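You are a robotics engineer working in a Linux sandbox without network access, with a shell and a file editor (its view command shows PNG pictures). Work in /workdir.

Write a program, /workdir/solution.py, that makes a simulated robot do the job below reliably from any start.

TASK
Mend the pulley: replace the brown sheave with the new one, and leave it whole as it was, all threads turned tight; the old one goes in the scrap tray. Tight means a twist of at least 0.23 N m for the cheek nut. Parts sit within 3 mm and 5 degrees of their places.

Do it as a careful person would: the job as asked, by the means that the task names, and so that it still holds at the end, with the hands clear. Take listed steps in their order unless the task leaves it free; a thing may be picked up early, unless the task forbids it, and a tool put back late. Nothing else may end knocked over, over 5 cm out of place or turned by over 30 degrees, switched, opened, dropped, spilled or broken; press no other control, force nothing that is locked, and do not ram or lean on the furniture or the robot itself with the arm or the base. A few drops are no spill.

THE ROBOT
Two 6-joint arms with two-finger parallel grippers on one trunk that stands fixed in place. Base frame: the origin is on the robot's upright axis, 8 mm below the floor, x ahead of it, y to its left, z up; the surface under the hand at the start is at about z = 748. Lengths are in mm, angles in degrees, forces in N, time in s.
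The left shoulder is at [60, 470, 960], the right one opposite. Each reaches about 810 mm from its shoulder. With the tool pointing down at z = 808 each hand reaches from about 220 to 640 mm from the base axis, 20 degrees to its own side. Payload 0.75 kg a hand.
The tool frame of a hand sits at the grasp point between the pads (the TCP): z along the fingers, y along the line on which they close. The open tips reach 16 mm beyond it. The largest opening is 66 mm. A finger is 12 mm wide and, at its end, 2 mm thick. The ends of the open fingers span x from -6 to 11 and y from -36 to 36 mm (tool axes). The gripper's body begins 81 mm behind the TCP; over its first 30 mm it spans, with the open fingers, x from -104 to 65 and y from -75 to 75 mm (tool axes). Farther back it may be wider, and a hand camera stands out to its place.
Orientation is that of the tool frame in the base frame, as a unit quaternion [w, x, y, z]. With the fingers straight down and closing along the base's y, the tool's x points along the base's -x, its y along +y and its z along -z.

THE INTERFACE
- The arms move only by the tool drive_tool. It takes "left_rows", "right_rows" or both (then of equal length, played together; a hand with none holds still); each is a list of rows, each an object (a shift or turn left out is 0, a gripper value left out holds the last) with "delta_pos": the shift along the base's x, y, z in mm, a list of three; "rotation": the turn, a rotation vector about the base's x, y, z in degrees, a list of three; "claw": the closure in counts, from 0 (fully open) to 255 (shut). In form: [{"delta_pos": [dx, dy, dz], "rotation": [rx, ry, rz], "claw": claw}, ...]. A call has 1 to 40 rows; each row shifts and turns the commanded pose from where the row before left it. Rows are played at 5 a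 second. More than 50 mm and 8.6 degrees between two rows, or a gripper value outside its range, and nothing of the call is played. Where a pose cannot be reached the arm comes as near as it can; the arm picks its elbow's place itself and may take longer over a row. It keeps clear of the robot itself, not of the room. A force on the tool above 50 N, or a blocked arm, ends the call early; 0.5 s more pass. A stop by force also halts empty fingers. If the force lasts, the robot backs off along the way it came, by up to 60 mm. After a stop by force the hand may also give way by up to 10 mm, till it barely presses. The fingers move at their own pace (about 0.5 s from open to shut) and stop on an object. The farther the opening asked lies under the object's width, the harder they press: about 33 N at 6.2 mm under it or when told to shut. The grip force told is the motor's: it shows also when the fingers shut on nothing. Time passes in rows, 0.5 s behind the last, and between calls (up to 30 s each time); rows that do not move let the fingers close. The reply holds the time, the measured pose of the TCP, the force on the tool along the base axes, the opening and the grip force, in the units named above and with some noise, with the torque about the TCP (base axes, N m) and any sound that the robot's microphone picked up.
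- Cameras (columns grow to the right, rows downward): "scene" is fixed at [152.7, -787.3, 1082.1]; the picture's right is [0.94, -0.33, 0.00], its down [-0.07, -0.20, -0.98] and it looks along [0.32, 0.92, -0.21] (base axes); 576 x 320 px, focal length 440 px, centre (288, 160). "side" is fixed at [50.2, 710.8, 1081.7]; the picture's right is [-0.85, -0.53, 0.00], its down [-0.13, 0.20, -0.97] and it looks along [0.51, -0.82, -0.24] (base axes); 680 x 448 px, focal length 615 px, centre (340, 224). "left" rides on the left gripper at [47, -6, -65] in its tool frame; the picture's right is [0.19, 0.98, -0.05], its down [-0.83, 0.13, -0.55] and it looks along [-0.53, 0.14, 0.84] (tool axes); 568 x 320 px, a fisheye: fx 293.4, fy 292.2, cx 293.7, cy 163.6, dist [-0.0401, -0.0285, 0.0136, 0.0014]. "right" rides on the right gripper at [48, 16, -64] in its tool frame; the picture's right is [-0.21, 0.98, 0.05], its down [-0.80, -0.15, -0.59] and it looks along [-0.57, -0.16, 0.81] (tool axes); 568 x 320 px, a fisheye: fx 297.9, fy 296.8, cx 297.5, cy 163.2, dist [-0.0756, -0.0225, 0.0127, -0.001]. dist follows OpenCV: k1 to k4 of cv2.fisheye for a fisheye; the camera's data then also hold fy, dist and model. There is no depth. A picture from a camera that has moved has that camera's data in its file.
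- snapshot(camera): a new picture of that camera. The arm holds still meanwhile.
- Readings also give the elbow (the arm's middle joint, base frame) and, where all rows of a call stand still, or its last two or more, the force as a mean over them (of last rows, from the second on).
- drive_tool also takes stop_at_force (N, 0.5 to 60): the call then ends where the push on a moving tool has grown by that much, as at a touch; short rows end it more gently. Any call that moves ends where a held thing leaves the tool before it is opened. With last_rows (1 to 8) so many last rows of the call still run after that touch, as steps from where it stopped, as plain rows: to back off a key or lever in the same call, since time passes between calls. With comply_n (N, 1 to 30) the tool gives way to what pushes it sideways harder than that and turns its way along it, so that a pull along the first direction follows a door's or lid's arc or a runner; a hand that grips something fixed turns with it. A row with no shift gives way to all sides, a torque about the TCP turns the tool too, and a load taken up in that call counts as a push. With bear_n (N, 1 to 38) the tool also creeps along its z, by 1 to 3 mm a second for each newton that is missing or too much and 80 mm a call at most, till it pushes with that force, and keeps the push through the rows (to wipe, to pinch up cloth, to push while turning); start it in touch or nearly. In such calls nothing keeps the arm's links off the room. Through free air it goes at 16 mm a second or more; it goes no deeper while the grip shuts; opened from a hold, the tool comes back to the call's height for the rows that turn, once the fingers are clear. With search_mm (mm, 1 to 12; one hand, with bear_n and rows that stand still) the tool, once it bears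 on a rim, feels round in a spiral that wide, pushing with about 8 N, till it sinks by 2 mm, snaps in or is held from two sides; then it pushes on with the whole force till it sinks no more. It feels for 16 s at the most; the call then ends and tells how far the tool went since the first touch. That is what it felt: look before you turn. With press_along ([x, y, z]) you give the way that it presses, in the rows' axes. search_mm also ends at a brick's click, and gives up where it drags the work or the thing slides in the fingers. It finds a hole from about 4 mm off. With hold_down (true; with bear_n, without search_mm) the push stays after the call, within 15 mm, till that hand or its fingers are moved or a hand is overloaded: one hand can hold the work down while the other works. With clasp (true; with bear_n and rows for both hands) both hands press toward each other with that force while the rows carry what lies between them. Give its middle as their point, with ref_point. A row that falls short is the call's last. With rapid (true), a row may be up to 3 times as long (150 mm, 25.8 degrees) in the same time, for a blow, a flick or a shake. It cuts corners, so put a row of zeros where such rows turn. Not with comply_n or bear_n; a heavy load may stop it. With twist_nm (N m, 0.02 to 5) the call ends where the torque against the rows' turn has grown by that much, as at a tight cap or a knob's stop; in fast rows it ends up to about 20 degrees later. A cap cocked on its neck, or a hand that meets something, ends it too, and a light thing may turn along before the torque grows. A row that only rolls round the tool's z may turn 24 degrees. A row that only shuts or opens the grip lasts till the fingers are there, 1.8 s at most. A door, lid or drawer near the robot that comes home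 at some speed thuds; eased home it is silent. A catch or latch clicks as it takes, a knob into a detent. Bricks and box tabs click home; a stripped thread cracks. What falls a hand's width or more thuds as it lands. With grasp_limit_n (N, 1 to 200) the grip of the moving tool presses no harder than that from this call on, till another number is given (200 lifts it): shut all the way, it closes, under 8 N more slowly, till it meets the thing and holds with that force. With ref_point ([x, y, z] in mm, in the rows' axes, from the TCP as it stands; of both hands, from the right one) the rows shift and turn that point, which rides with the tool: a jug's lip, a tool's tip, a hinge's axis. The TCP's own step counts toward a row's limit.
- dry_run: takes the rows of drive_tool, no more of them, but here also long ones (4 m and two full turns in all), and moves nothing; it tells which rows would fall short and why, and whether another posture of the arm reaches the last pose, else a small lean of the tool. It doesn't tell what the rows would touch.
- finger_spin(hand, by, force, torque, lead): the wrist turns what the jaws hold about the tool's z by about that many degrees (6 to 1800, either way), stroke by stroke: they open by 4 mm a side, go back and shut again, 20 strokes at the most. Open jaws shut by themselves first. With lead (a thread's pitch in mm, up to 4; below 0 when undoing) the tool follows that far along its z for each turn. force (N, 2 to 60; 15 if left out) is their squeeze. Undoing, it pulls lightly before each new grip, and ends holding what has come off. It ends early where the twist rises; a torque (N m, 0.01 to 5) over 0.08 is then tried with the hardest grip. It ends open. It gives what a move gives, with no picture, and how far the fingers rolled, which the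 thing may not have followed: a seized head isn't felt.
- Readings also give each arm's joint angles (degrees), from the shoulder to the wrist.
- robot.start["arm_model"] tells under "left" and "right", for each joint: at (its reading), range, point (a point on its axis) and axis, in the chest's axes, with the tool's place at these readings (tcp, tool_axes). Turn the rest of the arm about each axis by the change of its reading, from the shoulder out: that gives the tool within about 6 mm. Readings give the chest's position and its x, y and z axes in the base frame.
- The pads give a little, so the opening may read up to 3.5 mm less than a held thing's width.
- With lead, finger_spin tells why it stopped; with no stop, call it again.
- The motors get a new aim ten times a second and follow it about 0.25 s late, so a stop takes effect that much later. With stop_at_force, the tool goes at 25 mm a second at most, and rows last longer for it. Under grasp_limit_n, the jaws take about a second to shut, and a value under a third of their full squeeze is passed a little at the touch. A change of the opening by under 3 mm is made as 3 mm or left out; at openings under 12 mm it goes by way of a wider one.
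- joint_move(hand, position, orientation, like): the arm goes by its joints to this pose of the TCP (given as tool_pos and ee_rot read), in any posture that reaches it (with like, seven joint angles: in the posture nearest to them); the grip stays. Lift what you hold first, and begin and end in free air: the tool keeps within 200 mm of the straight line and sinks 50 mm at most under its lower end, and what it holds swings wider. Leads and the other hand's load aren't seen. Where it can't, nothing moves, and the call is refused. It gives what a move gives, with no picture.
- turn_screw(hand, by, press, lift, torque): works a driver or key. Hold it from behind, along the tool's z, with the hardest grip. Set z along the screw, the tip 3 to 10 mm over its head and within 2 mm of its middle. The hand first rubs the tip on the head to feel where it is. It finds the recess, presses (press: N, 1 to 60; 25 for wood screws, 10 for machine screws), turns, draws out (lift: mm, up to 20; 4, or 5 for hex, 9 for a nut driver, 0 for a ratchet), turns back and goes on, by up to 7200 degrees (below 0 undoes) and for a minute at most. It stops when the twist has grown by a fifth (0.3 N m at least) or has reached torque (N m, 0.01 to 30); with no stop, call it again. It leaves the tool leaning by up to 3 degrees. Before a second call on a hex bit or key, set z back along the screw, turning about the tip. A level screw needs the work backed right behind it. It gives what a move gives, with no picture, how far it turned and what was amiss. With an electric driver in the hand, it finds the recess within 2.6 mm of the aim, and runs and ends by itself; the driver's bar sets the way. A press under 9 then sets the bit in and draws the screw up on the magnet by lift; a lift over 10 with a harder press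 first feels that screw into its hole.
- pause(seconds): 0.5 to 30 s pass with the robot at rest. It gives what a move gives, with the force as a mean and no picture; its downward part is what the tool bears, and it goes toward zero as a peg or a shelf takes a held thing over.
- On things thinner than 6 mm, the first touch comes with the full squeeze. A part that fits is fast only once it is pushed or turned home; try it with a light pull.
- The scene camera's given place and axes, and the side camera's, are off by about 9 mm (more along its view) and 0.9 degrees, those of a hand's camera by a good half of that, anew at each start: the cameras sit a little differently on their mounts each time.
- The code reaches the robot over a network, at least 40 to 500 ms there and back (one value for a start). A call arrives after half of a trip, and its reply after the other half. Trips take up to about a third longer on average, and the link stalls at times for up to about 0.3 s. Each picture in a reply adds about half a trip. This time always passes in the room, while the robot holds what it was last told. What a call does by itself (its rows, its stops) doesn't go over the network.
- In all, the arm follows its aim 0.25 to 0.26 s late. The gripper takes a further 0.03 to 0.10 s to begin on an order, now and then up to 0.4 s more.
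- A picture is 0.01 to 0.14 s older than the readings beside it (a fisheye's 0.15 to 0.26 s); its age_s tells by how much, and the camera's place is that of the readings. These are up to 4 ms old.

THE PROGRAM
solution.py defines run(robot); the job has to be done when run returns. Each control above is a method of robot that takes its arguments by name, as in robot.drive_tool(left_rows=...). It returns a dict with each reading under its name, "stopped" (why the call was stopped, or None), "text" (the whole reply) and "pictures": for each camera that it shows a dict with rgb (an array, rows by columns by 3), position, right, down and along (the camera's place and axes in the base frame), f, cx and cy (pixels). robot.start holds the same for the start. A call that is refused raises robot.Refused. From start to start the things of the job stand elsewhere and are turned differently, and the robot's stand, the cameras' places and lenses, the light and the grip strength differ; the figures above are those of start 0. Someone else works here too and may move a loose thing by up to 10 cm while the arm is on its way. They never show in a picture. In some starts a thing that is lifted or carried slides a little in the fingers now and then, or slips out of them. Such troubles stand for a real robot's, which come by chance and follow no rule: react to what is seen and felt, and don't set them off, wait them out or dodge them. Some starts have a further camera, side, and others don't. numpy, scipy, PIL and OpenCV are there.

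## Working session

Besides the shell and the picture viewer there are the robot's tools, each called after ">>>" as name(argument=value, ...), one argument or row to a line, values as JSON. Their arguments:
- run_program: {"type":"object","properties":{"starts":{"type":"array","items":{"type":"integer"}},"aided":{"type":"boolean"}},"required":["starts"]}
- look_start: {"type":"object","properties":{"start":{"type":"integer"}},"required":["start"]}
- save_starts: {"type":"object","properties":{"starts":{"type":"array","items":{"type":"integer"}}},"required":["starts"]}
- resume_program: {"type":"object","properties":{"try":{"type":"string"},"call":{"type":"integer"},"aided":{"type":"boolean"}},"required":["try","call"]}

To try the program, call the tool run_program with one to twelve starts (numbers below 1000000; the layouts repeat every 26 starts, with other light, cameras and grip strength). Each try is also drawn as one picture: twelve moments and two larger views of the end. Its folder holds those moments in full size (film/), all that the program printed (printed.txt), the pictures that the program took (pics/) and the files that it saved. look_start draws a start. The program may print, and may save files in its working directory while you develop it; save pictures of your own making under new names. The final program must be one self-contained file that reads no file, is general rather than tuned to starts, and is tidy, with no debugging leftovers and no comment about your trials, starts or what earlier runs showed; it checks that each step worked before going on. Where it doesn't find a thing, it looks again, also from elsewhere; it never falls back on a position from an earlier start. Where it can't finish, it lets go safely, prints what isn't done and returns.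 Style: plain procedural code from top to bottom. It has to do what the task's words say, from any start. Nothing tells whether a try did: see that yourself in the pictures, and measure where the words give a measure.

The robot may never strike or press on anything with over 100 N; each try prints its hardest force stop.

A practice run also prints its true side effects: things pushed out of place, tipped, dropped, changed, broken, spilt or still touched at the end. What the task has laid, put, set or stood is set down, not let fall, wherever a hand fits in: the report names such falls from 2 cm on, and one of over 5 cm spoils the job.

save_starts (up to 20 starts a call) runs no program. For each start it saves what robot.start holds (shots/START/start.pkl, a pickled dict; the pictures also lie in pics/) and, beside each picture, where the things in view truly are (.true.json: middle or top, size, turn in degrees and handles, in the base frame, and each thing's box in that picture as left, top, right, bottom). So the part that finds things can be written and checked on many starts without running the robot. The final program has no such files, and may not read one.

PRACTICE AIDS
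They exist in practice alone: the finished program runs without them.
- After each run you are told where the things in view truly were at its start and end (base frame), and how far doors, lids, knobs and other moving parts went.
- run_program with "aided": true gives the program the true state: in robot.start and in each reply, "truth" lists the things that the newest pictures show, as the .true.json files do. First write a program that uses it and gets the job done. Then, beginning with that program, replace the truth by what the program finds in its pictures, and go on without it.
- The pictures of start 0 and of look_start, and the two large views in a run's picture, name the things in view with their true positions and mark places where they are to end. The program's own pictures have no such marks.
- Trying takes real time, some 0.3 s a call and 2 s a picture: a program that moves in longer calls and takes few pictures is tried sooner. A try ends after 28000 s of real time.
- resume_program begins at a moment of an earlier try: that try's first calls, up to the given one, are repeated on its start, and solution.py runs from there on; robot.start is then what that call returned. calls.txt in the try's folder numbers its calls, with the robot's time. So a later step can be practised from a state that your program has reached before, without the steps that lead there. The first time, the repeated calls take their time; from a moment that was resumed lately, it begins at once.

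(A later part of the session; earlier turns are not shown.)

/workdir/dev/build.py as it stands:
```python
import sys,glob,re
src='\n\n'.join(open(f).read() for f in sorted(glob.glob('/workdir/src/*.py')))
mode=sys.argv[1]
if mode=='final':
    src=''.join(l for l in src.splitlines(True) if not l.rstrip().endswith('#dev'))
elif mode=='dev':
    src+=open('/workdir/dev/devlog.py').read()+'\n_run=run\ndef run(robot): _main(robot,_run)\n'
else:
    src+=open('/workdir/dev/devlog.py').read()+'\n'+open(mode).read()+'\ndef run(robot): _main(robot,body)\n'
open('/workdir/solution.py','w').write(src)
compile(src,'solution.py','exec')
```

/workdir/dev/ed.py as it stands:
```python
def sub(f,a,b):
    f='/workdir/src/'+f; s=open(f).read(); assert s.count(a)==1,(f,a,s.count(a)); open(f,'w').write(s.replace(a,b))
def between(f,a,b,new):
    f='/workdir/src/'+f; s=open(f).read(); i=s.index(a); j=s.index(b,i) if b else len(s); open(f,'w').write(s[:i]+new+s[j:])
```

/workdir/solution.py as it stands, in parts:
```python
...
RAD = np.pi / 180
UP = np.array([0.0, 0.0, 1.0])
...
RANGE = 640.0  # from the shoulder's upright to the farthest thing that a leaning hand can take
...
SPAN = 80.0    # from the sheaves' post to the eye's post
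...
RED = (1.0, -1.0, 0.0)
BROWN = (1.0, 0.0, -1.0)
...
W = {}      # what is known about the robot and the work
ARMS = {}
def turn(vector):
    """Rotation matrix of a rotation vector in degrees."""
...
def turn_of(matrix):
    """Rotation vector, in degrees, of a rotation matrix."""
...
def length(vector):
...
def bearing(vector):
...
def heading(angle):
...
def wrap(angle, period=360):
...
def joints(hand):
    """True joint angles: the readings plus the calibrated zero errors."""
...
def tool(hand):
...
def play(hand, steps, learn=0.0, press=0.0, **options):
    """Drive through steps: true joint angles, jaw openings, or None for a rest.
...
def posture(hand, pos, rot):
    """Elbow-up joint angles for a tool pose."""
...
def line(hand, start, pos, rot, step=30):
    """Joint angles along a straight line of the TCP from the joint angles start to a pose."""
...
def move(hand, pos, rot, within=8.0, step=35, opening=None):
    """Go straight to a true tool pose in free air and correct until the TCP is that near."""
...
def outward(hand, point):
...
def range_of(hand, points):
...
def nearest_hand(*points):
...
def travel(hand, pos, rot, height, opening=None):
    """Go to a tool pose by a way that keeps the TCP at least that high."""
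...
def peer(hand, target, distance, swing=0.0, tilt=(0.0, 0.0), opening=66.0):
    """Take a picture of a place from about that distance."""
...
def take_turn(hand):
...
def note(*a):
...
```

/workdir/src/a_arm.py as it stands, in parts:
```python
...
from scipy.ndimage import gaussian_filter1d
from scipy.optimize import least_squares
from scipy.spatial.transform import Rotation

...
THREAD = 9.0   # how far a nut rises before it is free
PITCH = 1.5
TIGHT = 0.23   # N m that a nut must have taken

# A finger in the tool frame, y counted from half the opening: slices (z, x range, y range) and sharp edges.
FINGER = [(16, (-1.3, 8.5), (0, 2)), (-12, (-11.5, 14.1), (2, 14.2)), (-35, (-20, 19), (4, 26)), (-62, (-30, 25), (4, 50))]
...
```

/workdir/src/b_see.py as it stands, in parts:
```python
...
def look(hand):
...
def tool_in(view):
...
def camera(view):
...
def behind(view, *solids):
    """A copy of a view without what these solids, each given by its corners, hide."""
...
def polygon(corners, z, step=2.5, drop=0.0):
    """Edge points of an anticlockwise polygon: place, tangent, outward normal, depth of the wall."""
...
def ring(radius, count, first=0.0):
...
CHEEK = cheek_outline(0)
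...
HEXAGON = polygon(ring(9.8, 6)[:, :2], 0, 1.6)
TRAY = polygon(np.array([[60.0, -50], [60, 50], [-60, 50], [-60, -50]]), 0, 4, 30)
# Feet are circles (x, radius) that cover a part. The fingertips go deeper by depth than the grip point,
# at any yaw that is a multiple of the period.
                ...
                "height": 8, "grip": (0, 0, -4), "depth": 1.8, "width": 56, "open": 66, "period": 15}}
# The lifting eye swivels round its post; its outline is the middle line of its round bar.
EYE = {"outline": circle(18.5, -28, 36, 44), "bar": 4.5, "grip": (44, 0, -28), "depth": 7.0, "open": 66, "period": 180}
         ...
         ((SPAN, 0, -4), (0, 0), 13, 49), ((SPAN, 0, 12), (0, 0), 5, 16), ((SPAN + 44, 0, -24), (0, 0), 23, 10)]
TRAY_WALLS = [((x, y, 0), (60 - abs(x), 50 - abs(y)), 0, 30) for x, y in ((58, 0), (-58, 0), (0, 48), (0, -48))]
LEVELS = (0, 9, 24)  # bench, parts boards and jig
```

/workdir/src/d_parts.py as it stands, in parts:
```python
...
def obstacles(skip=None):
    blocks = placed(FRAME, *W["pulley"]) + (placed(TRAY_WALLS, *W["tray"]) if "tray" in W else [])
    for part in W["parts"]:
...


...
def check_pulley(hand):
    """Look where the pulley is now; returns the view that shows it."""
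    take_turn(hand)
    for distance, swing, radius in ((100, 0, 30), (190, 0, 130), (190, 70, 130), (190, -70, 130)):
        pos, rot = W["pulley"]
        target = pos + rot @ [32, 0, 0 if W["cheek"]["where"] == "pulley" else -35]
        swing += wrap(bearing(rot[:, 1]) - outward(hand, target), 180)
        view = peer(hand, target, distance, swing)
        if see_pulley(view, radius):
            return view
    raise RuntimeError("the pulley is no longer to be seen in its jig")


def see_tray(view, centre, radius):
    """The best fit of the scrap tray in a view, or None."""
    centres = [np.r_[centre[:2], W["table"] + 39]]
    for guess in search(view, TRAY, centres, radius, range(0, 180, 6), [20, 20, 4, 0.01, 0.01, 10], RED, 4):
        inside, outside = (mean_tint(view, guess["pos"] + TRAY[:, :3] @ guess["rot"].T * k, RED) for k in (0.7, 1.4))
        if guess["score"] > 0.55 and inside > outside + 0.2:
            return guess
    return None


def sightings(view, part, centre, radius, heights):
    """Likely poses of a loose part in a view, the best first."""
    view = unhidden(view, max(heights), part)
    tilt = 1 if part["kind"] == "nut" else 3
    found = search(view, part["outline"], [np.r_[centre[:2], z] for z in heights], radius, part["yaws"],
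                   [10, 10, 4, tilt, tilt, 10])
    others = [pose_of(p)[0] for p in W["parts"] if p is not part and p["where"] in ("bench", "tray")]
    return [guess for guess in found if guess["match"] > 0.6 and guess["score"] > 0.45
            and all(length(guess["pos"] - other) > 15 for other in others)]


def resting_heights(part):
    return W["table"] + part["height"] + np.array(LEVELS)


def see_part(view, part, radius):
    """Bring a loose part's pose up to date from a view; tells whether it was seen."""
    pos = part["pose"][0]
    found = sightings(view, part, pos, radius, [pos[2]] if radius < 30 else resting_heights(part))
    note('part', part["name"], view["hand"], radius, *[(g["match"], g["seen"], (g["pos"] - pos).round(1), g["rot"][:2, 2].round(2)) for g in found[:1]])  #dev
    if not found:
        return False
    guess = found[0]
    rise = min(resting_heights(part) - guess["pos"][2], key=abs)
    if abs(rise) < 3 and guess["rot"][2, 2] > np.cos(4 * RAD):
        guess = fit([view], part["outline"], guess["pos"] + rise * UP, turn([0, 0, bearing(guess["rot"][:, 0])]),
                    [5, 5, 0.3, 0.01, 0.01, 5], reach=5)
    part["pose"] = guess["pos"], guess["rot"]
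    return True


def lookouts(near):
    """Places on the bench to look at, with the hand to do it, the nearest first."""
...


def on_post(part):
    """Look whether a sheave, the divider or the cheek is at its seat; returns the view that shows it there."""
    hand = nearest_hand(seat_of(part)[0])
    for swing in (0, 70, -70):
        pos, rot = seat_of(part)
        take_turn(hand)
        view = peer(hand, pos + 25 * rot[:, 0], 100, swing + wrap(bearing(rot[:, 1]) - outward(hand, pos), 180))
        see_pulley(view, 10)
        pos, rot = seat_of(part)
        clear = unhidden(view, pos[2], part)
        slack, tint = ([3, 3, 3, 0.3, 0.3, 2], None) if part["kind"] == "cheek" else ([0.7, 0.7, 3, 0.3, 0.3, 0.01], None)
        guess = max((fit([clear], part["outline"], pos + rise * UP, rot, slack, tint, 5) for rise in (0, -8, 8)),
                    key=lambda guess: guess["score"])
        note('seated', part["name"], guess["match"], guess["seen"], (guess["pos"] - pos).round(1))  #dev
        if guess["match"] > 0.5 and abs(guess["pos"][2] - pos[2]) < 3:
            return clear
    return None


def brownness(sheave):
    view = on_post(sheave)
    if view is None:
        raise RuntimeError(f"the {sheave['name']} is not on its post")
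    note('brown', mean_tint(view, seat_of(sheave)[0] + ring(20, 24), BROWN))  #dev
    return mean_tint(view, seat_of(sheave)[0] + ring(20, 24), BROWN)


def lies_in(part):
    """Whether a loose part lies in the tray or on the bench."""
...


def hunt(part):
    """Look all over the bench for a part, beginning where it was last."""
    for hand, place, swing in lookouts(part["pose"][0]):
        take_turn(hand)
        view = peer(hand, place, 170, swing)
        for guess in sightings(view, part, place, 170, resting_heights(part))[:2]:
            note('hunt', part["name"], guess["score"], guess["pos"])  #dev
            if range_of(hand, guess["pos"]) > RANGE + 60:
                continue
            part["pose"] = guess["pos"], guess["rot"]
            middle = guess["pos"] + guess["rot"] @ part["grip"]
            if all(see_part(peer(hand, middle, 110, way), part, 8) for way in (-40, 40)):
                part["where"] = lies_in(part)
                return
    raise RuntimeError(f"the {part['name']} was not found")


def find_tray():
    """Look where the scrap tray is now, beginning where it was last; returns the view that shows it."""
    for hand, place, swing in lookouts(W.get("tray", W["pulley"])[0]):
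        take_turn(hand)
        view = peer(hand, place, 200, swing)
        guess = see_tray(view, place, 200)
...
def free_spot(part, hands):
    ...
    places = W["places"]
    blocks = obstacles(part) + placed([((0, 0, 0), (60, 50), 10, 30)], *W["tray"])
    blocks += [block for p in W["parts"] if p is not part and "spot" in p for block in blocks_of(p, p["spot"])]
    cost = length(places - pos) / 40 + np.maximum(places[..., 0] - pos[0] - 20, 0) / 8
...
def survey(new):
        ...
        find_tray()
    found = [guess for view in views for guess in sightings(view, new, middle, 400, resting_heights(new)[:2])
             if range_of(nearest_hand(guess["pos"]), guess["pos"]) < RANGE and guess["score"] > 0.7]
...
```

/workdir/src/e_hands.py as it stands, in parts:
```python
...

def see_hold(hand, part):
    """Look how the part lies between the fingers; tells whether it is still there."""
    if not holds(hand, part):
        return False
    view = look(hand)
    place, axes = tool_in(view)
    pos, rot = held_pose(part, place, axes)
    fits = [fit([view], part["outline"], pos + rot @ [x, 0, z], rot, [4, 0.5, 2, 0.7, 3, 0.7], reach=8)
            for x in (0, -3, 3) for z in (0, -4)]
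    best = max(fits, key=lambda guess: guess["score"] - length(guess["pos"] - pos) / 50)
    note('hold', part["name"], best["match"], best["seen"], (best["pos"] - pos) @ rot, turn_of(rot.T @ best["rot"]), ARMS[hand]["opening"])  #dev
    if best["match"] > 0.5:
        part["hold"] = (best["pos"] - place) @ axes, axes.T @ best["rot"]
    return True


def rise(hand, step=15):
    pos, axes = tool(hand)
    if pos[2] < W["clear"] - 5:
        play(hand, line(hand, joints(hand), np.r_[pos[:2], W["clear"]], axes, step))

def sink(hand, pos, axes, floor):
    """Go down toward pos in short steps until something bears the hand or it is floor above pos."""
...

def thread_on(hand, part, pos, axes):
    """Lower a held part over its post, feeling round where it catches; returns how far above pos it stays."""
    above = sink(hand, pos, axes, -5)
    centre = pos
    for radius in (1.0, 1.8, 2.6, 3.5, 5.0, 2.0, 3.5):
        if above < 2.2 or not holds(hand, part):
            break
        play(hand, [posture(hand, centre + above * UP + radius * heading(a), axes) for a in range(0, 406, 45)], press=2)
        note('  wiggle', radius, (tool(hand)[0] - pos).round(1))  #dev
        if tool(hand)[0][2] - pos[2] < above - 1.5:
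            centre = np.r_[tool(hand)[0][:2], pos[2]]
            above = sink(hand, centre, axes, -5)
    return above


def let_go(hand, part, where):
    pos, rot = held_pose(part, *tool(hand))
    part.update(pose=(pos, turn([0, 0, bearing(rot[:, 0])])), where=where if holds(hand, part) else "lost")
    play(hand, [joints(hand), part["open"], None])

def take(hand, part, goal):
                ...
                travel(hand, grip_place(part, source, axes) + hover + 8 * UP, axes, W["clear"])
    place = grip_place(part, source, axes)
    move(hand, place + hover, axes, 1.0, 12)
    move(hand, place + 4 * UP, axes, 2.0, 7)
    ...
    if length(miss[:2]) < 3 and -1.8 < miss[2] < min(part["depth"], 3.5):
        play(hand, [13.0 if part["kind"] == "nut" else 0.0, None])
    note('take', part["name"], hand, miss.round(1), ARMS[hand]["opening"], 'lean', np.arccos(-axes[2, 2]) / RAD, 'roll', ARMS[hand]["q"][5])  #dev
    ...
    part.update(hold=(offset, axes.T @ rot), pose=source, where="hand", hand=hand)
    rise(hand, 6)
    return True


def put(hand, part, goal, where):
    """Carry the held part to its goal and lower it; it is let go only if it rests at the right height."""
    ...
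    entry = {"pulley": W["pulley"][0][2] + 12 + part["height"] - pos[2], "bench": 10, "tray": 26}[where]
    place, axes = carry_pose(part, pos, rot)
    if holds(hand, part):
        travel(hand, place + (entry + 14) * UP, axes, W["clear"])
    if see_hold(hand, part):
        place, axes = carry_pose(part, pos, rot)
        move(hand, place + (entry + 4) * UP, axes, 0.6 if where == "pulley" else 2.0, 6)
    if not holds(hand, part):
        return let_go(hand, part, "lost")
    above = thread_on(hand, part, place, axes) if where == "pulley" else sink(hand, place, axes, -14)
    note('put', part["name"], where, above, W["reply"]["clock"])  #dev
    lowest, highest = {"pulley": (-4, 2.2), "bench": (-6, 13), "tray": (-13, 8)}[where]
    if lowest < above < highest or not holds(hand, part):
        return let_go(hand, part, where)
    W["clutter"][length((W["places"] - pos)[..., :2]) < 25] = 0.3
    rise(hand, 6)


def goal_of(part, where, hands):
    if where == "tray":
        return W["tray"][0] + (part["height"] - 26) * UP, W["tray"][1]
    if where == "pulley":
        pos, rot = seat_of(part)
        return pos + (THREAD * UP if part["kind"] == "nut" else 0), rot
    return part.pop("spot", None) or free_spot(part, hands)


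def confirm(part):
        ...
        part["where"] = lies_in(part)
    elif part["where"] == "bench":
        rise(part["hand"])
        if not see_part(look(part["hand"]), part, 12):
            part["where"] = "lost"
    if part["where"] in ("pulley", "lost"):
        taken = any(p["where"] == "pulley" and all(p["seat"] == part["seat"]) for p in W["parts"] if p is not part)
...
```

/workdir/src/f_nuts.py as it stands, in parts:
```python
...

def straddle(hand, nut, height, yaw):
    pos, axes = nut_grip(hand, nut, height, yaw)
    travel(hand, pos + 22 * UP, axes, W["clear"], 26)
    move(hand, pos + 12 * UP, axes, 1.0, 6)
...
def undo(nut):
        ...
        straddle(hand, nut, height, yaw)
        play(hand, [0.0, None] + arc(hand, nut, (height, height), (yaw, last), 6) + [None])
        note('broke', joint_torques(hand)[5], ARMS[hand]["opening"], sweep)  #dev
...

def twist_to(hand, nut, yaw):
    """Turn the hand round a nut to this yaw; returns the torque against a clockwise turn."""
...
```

```bash
cd /workdir && python3 - <<'E'
import sys; sys.path.insert(0,'dev')
from ed import *
sub('b_see.py','TRAY = polygon(np.array([[60.0, -50], [60, 50], [-60, 50], [-60, -50]]), 0, 4, 30)','TRAY = polygon(np.array([[59.0, -49], [59, 49], [-59, 49], [-59, -49]]), 0, 4, 14)')
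sub('b_see.py','''TRAY_WALLS = [((x, y, 0), (60 - abs(x), 50 - abs(y)), 0, 30) for x, y in ((58, 0), (-58, 0), (0, 48), (0, -48))]
LEVELS = (0, 9, 24)  # bench, parts boards and jig
''','''TRAY_BLOCKS = [((x, y, z), (60 - abs(x), 50 - abs(y)), 0, 30 + z)
               for x, y, z in ((58, 0, 0), (-58, 0, 0), (0, 48, 0), (0, -48, 0), (0, 0, -26))]
BOARD = 9.0  # thickness of the parts boards
''')
between('b_see.py','# Feet are circles','# The lifting eye swivels','''# A part counts as seen from a match of "least" on. Feet are circles (x, radius) that cover it.
# The fingertips go deeper by depth than the grip point, at any yaw that is a multiple of the period.
KINDS = {
    "nut": {"outline": np.vstack([HEXAGON, circle(5.15, 0, 14)]), "yaws": range(0, 60, 10), "least": 0.72,
            "feet": [(0, 10)], "height": 8,
            "grip": (0, 0, -4), "depth": 3.0, "width": 17, "open": 28, "period": 60},
    "cheek": {"outline": np.vstack([CHEEK, RIB, circle(5.5, 0, 14), circle(5.5, 0, 14, SPAN)]),
              "yaws": range(0, 360, 5), "least": 0.55, "feet": [(0, 33), (40, 26), (80, 18)], "height": 4,
              "grip": (40, 0, 5.5), "depth": 4.3, "width": 16, "open": 32, "period": 180},
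    "sheave": {"outline": np.vstack([circle(28, -2.3, 56), circle(11, 0, 20)]), "yaws": [0], "least": 0.52,
               "feet": [(0, 28)], "height": 20,
               "grip": (0, 0, -10), "depth": 8.5, "width": 56, "open": 66, "period": 15},
    "divider": {"outline": np.vstack([circle(28, -2.5, 56), circle(9, 0, 18)]), "yaws": [0], "least": 0.62,
                "feet": [(0, 28)], "height": 8,
                "grip": (0, 0, -4), "depth": 2.1, "width": 56, "open": 66, "period": 15}}
''')
sub('d_parts.py','TRAY_WALLS','TRAY_BLOCKS')
sub('d_parts.py','''    blocks = obstacles(part) + placed([((0, 0, 0), (60, 50), 10, 30)], *W["tray"])
    blocks += [block''','''    blocks = obstacles(part)
    blocks += [block''')
between('d_parts.py','def see_tray','def lookouts','''def see_tray(view, centre, radius):
    """The best fit of the scrap tray in a view, or None."""
    centres = [np.r_[centre[:2], W["table"] + 29 + level] for level in (BOARD, 0)]
    for guess in search(view, TRAY, centres, radius, range(0, 180, 6), [20, 20, 0.3, 0.01, 0.01, 10], RED, 4):
        inside, outside = (mean_tint(view, guess["pos"] + TRAY[:, :3] @ guess["rot"].T * k, RED) for k in (0.7, 1.4))
        if guess["score"] > 0.48 and inside > outside + 0.2:
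            return guess
    return None


def is_other(part, guess):
    """Whether a pose belongs to another part than this one."""
    return any(length(guess["pos"] - pose_of(other)[0]) < 7 for other in W["parts"]
               if other is not part and other["where"] not in ("hand", "lost"))


def sightings(view, part, centre, radius, levels):
    """Likely poses of a loose part that lies about so high above the bench, the best first."""
    found = []
    for z in W["table"] + part["height"] + np.array(levels):
        found += search(unhidden(view, z, part), part["outline"], [np.r_[centre[:2], z]], radius, part["yaws"],
                        [10, 10, 4, 3, 3, 10])
    found = [guess for guess in found if guess["match"] > part["least"] and guess["seen"] > 0.4 and not is_other(part, guess)]
    return sorted(found, key=lambda guess: -guess["score"])


def see_part(view, part, radius):
    """Bring a loose part's pose up to date from a view; tells whether it was seen.

    The part is taken to lie flat on the nearest surface unless a free pose fits clearly better.
    """
    pos, rot = part["pose"]
    view, outline = unhidden(view, pos[2], part), part["outline"]
    starts = [(pos, rot)] + [(pos, turn(tilt) @ rot) for tilt in ring(12, 4)]
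    starts += candidates([view], outline, pos, radius, part["yaws"], count=3)
    best = max((fit([view], outline, *start, [10, 10, 4, 3, 3, 10]) for start in starts), key=lambda guess: guess["score"])
    floors = [W["table"], W["table"] + BOARD] + [block[0][2] for block in obstacles(part) if gap(block, best["pos"]) < 0]
    drop = min(np.array(floors) + part["height"] - best["pos"][2], key=abs)
    _free = best  #dev
    if abs(drop) < 5:
        sight = best["pos"] - camera(view)[0]
        flat = fit([view], outline, best["pos"] + drop * sight / sight[2], turn([0, 0, bearing(best["rot"][:, 0])]),
                   [5, 5, 0.5, 0.01, 0.01, 5], reach=5)
        best = flat if flat["match"] > max(best["match"] - 0.15, part["least"]) else best
    note('part', part["name"], view["hand"], radius, best["match"], best["seen"], (best["pos"] - pos).round(1), best["rot"][:2, 2].round(2), _free["match"], drop)  #dev
    if best["match"] < part["least"] or best["seen"] < 0.4 or is_other(part, best):
        return False
    part["pose"] = best["pos"], best["rot"]
    return True


def check_part(hand, part, radius, swings=(-40, 40, 0)):
    """Look for a loose part near its last pose, from several sides if need be."""
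    pos, rot = part["pose"]
    return any(see_part(peer(hand, pos + rot @ part["grip"], 90, swing), part, radius) for swing in swings)


''')
between('d_parts.py','def on_post','def lies_in','''def on_post(part):
    """Look whether a sheave, the divider or the cheek is at its seat."""
    hand = nearest_hand(seat_of(part)[0])
    take_turn(hand)
    slack = [3, 3, 3, 0.3, 0.3, 2] if part["kind"] == "cheek" else [0.7, 0.7, 3, 0.3, 0.3, 0.01]
    for swing in (0, 70, -70):
        pos, rot = seat_of(part)
        view = peer(hand, pos + 25 * rot[:, 0], 100, swing + wrap(bearing(rot[:, 1]) - outward(hand, pos), 180))
        see_pulley(view, 10)
        pos, rot = seat_of(part)
        view = unhidden(view, pos[2], part)
        guess = max((fit([view], part["outline"], pos + z * UP, rot, slack, reach=5) for z in (0, -8, 8)),
                    key=lambda guess: guess["score"])
        note('seated', part["name"], guess["match"], guess["seen"], (guess["pos"] - pos).round(1))  #dev
        if guess["match"] > 0.5 and abs(guess["pos"][2] - pos[2]) < 3:
            return True
    return False


def brownness(sheave):
    """How brown the topmost sheave on the post is."""
    view = check_pulley(nearest_hand(seat_of(sheave)[0]))
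    top = seat_of(sheave)[0]
    note('brown', mean_tint(unhidden(view, top[2]), top + ring(20, 24), BROWN))  #dev
    return mean_tint(unhidden(view, top[2]), top + ring(20, 24), BROWN)


''')
between('d_parts.py','def hunt','def find_tray','''def hunt(part):
    """Look all over the bench for a part, beginning where it was last."""
    for hand, place, swing in lookouts(part["pose"][0]):
        take_turn(hand)
        view = peer(hand, place, 190, swing)
        found = sightings(view, part, place, 170, (0, BOARD, 24)) + sightings(view, part, W["pulley"][0], 130, (40, 55, 70, 82))
        tried = []
        for guess in sorted(found, key=lambda guess: -guess["score"]):
            near = nearest_hand(guess["pos"])
            if len(tried) > 1 or range_of(near, guess["pos"]) > RANGE + 60 or any(length(guess["pos"] - t) < 25 for t in tried):
                continue
            note('hunt', part["name"], guess["score"], guess["pos"])  #dev
            tried.append(guess["pos"])
            part["pose"] = guess["pos"], guess["rot"]
            take_turn(near)
            if check_part(near, part, 12, (-40, -100)) and check_part(near, part, 6, (40, 100)):
                part["where"] = lies_in(part)
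                return
    raise RuntimeError(f"the {part['name']} was not found")


''')
sub('d_parts.py','resting_heights(new)[:2]','(0, BOARD)')
between('e_hands.py','def see_hold','def rise','''def see_hold(hand, part):
    """Look how the part lies between the fingers; returns the view of what lies round it."""
    view = look(hand)
    place, axes = tool_in(view)
    pos, rot = held_pose(part, place, axes)
    pivot = pos + rot @ part["grip"]
    starts = [(pos + rot @ [x, 0, z], rot) for x in (0, -3, 3) for z in (0, -4, -8)]
    starts += [(pivot - tilted @ part["grip"] - z * UP, tilted)
               for tilted in (rot @ turn([0, tilt, 0]) for tilt in (-24, -12, 12, 24)) for z in (0, 6)]
    best = max((fit([view], part["outline"], *start, [4, 0.5, 2, 0.7, 3, 0.7]) for start in starts),
               key=lambda guess: guess["score"] - length(guess["pos"] - pos) / 60 - length(turn_of(guess["rot"] @ rot.T)) / 120)
    note('hold', part["name"], best["match"], best["seen"], (best["pos"] - pos) @ rot, turn_of(rot.T @ best["rot"]), ARMS[hand]["opening"])  #dev
    if best["match"] > 0.5:
        pos, rot = best["pos"], best["rot"]
        part["hold"] = (pos - place) @ axes, axes.T @ rot
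    return behind(view, np.vstack([drum(top, radius, depth) for top, _, _, radius, depth in blocks_of(part, (pos, rot))]))


''')
between('e_hands.py','def thread_on','def let_go','''def thread_on(hand, part, pos, axes):
    """Lower a held part over its post, feeling round where it catches.

    A nut that rests on top of its stud is only a little too high, so it is felt round in any doubt.
    """
    above = sink(hand, pos, axes, -5)
    doubt = part["kind"] == "nut" and above > 0
    centre = pos
    for radius in (1.0, 1.8, 2.6, 3.5, 5.0, 2.0, 3.5):
        if above < 2.2 and (radius > 4 or not doubt) or not holds(hand, part):
            break
        play(hand, [posture(hand, centre + above * UP + radius * heading(a), axes) for a in range(0, 406, 45)], press=2)
        note('  wiggle', radius, (tool(hand)[0] - pos).round(1))  #dev
        if tool(hand)[0][2] - pos[2] < above - 1.5:
            centre = np.r_[tool(hand)[0][:2], pos[2]]
            above, doubt = sink(hand, centre, axes, -5), False


''')
between('e_hands.py','''    take_turn(hand)
    source =''','''    place = grip_place(part, source, axes)
    move(hand, place + hover''','''    take_turn(hand)
    loose = part["where"] != "pulley"
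    if loose and not check_part(hand, part, 25):
        part["where"] = "lost"
        return False
    source = part["pose"] if loose or part["kind"] == "nut" else seat_of(part)
    axes = plan_grip(hand, part, source, goal)
    hover = (part["depth"] - min(part["grip"][2], -6) + 12) * UP
    travel(hand, grip_place(part, source, axes) + hover + 12 * UP, axes, W["clear"], part["open"])
    if loose:
        move(hand, grip_place(part, source, axes) + hover, axes, 3.0, 12)
        if not see_part(look(hand), part, 10):
            return False
        source = part["pose"]
        if part["period"] > 15:
            axes = turn(-wrap(bearing(-axes[:, 0] @ source[1]), part["period"]) * source[1][:, 2]) @ axes
''')
between('e_hands.py','''    place, axes = carry_pose(part, pos, rot)
    if holds''','def goal_of','''    place, axes = carry_pose(part, pos, rot)
    if holds(hand, part):
        travel(hand, place + (entry + 16) * UP, axes, W["clear"])
    for _ in range(3 if where == "pulley" else 1):
        if not holds(hand, part):
            break
        view = see_hold(hand, part)
        if where == "pulley" and see_pulley(view, 3):
            pos, rot = goal_of(part, where, [hand])[0], W["pulley"][1] if part["kind"] == "cheek" else rot
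        place, axes = carry_pose(part, pos, rot)
        move(hand, place + (entry + 4) * UP, axes, 0.6 if where == "pulley" else 2.0, 6)
        if holds(hand, part) and where == "pulley":
            thread_on(hand, part, place, axes)
        elif holds(hand, part):
            sink(hand, place, axes, -14)
        if holds(hand, part) and rests(hand, part, pos[2], where):
            return let_go(hand, part, where)
        if holds(hand, part):
            move(hand, place + (entry + 16) * UP, axes, 4.0, 6)
    if not holds(hand, part):
        return let_go(hand, part, "lost")
    W["clutter"][length((W["places"] - pos)[..., :2]) < 25] = 0.3


''')
sub('e_hands.py','def put(hand','''def rests(hand, part, height, where):
    """Whether the held part has come down far enough to be let go."""
    lowest, highest = {"pulley": (-4, 2.4), "bench": (-6, 13), "tray": (-13, 13)}[where]
    felt = held_pose(part, *tool(hand))[0][2] - height
    if where == "pulley" or not lowest < felt < highest:
        see_hold(hand, part)
    pos, rot = held_pose(part, *tool(hand))
    above = felt if abs(pos[2] - height - felt) < 2 else pos[2] - height
    note('put', part["name"], where, above, felt, np.arccos(rot[2, 2]) / RAD, W["reply"]["clock"])  #dev
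    return lowest < above < highest and (where != "pulley" or rot[2, 2] > np.cos(9 * RAD))


def put(hand''')
sub('e_hands.py','''    elif part["where"] == "bench":
        rise(part["hand"])
        if not see_part(look(part["hand"]), part, 12):
            part["where"] = "lost"
''','''    elif part["where"] == "bench" and not check_part(part["hand"], part, 15):
        part["where"] = "lost"
''')
between('e_hands.py','def rise','def sink','')
sub('e_hands.py','''    rise(hand, 6)
    return True''','''    play(hand, line(hand, joints(hand), np.r_[place[:2], W["clear"]], axes, 15 if loose else 6))
    return True''')
sub('e_hands.py','where=where if holds(hand, part) else "lost")','where=where)')
E
grep -n "rise(\|resting_heights\|LEVELS" src/*.py; cat > dev/names.py <<'E'
import ast,builtins,sys,symtable
src=open('/workdir/solution.py').read()
top=symtable.symtable(src,'s','exec'); G={s.get_name() for s in top.get_symbols() if s.is_assigned() or s.is_imported() or s.is_namespace()}
used=set()
def walk(t):
    for s in t.get_symbols():
        if s.is_global() and s.is_referenced():
            used.add(s.get_name())
            if s.get_name() not in G and not hasattr(builtins,s.get_name()): print('undefined',t.get_name(),s.get_name())
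        if t is not top and s.is_local() and s.get_name() in G and not s.get_name().startswith('_'): print('shadows',t.get_name(),s.get_name())
    for c in t.get_children(): walk(c)
walk(top); print('unused',G-used)
E
python3 dev/build.py dev && python3 dev/names.py
```

```text
shadows forward shift
shadows play shift
shadows line count
shadows project x
shadows project y
shadows project z
shadows project radius
shadows mask_fingers z
shadows mask_fingers x
shadows mask_fingers y
shadows polygon z
shadows polygon count
shadows ring radius
shadows ring count
shadows drum radius
shadows circle radius
shadows circle z
shadows circle count
shadows circle x
shadows cheek_outline z
shadows finger_outline count
shadows solve x
shadows fit x
shadows pose x
shadows misses x
shadows plan_view radius
shadows candidates radius
shadows candidates count
shadows search radius
shadows search count
shadows adjust x
shadows pose x
shadows misses x
shadows cheek_in radius
shadows view_pulley shift
shadows calibrate x
shadows calibrate y
shadows add_part x
shadows add_part z
shadows blocks_of x
shadows blocks_of radius
shadows gap radius
shadows unhidden radius
shadows see_pulley radius
shadows check_pulley radius
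shadows see_tray radius
shadows sightings radius
shadows sightings z
shadows see_part radius
shadows check_part radius
shadows lookouts x
shadows lookouts y
shadows genexpr z
shadows free_spot x
shadows free_spot radius
shadows survey x
shadows survey y
shadows hand_points z
shadows hand_points x
shadows hand_points y
shadows see_hold x
shadows see_hold z
shadows see_hold radius
shadows thread_on radius
shadows arc count
shadows _f x
unused {'least_squares'}
```

```bash
cd /workdir && python3 - <<'E'
import sys; sys.path.insert(0,'dev')
from ed import *
sub('a_arm.py','from scipy.optimize import least_squares\n','')
sub('e_hands.py','''        if where == "pulley" and see_pulley(view, 3):
            pos, rot = goal_of(part, where, [hand])[0], W["pulley"][1] if part["kind"] == "cheek" else rot
''','''        if where == "pulley" and part["kind"] == "nut" and see_pulley(view, 3):
            pos = goal_of(part, where, [hand])[0]
''')
E
cat > dev/g6.py <<'E'
import re,glob,sys,numpy as np
np.set_printoptions(suppress=True,precision=1)
num=lambda s:[float(x) for x in re.findall(r'-?\d+\.?\d*',s)]
for f in sorted(glob.glob(f'runs/{sys.argv[1]}_*/out.txt')):
    seg=[];o=[];sw=[]
    for l in list(open(f))+['']:
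        if m:=re.search(r'stroke (.*)',l): seg.append(num(m[1]))
        elif 'broke' in l: sw.append(int(num(l)[-1]))
        elif seg and '!!' not in l:
            a=np.array(seg); e=np.r_[np.hypot(a[:,2],a[:,3]),np.hypot(a[:,5],a[:,6])]; z=np.r_[a[:,4],a[:,7]]
            o.append(f'{len(a)}:{np.median(e):.1f}/{e.max():.0f} z{z.min():.0f}..{z.max():.0f} o{a[:,1].min():.0f}-{a[:,1].max():.0f}'); seg=[]
    print(f[14:-8],sw,' | '.join(o))
E
python3 dev/g6.py 015
```

```text
52 [60, 120] 43:0.9/3 z-1..3 o16-17 | 21:1.1/2 z-2..3 o17-17 | 18:0.5/2 z-2..1 o17-17 | 35:0.8/2 z-2..2 o16-17
53 [120, 240] 22:1.4/3 z-1..2 o17-17 | 11:1.2/4 z-3..2 o17-17
54 [240, 240] 10:0.5/1 z-1..-0 o16-17 | 8:1.2/3 z-2..2 o16-17 | 11:0.9/8 z-3..6 o14-17 | 11:0.8/12 z-2..0 o15-17
56 [240, 240] 11:0.8/2 z-4..2 o16-17 | 11:0.7/2 z-2..1 o16-17
58 [120, 240] 18:0.6/1 z-2..1 o17-17 | 8:1.0/2 z-2..0 o17-17 | 9:0.7/2 z-4..1 o17-17 | 18:0.6/1 z-3..0 o17-17
59 [240, 120] 7:1.1/2 z-5..2 o17-17 | 15:0.8/2 z-0..1 o16-17
62 [120, 240] 18:0.5/1 z-1..2 o17-17 | 8:0.7/1 z-1..-0 o17-17
63 [240, 240] 8:1.2/2 z-3..1 o16-16 | 9:0.6/2 z-2..2 o16-16 | 10:0.8/3 z-2..-0 o16-19 | 11:1.0/6 z-3..2 o15-18
66 [120, 240] 21:0.8/2 z-3..2 o16-17 | 9:0.7/1 z-3..-0 o17-17 | 9:0.6/1 z-1..1 o16-17 | 20:0.6/3 z-2..1 o16-17
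69 [240, 120] 8:1.0/2 z-2..-0 o16-17 | 22:1.5/3 z-1..2 o17-17 | 18:0.6/1 z-1..1 o17-17 | 11:1.1/2 z-2..0 o17-17
72 [240, 240] 11:1.1/4 z-3..1 o16-18 | 10:0.8/2 z-1..0 o17-17 | 10:1.2/2 z-2..1 o17-18 | 9:0.9/2 z-2..-0 o17-17
76 [120, 240] 15:0.8/2 z-1..1 o16-16 | 10:1.0/3 z-1..1 o16-16 | 9:0.7/2 z-2..2 o16-16 | 18:1.5/7 z-2..5 o15-17
```

```bash
cd /workdir && python3 - <<'E'
import sys; sys.path.insert(0,'dev')
from ed import *
between('f_nuts.py','''    straddle(hand, nut, height, yaw)
    while height > 0.7''','def twist_to','''    height = min(height, THREAD)
    straddle(hand, nut, height, yaw)
    while True:
        end = max(last, yaw - 360 * (height - 0.1) / PITCH)
        lower = height - PITCH * (yaw - end) / 360
        press = 1.0 if height > THREAD - PITCH else 0.0
        play(hand, [14.5] + arc(hand, nut, (height, lower), (yaw, end)), press=press, rapid=True)
        _fwd = ARMS[hand]["opening"], (tool(hand)[0] - nut_grip(hand, nut, lower, end)[0]).round(1)  #dev
        if end > last:
            break
        height, yaw = lower, first
        play(hand, [26.0] + arc(hand, nut, (height, height), (last, first)) + [None], learn=0.4, rapid=True)
        note('  stroke', lower, *_fwd, (tool(hand)[0] - nut_grip(hand, nut, height, first)[0]).round(1))  #dev
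    play(hand, [26.0])


''')
s=open('src/f_nuts.py').read()
s=s.replace('[26.0]','[AJAR]').replace('[14.5]','[LIGHT]').replace('[0.0, None]','[SHUT, None]')
open('src/f_nuts.py','w').write(s)
sub('e_hands.py','else 0.0, None]','else SHUT, None]')
sub('a_arm.py','TIGHT = 0.23   # N m that a nut must have taken\n','TIGHT = 0.23   # N m that a nut must have taken\nAJAR, LIGHT, SHUT = 24.5, 14.5, 0.0  # jaw openings round a nut: clear of it, a light grip, the hardest grip\n')
sub('f_nuts.py','W["clear"], 26)','W["clear"], AJAR)')
E
python3 dev/build.py dev && python3 dev/names.py | grep -v shadows
```

```text
unused set()
```

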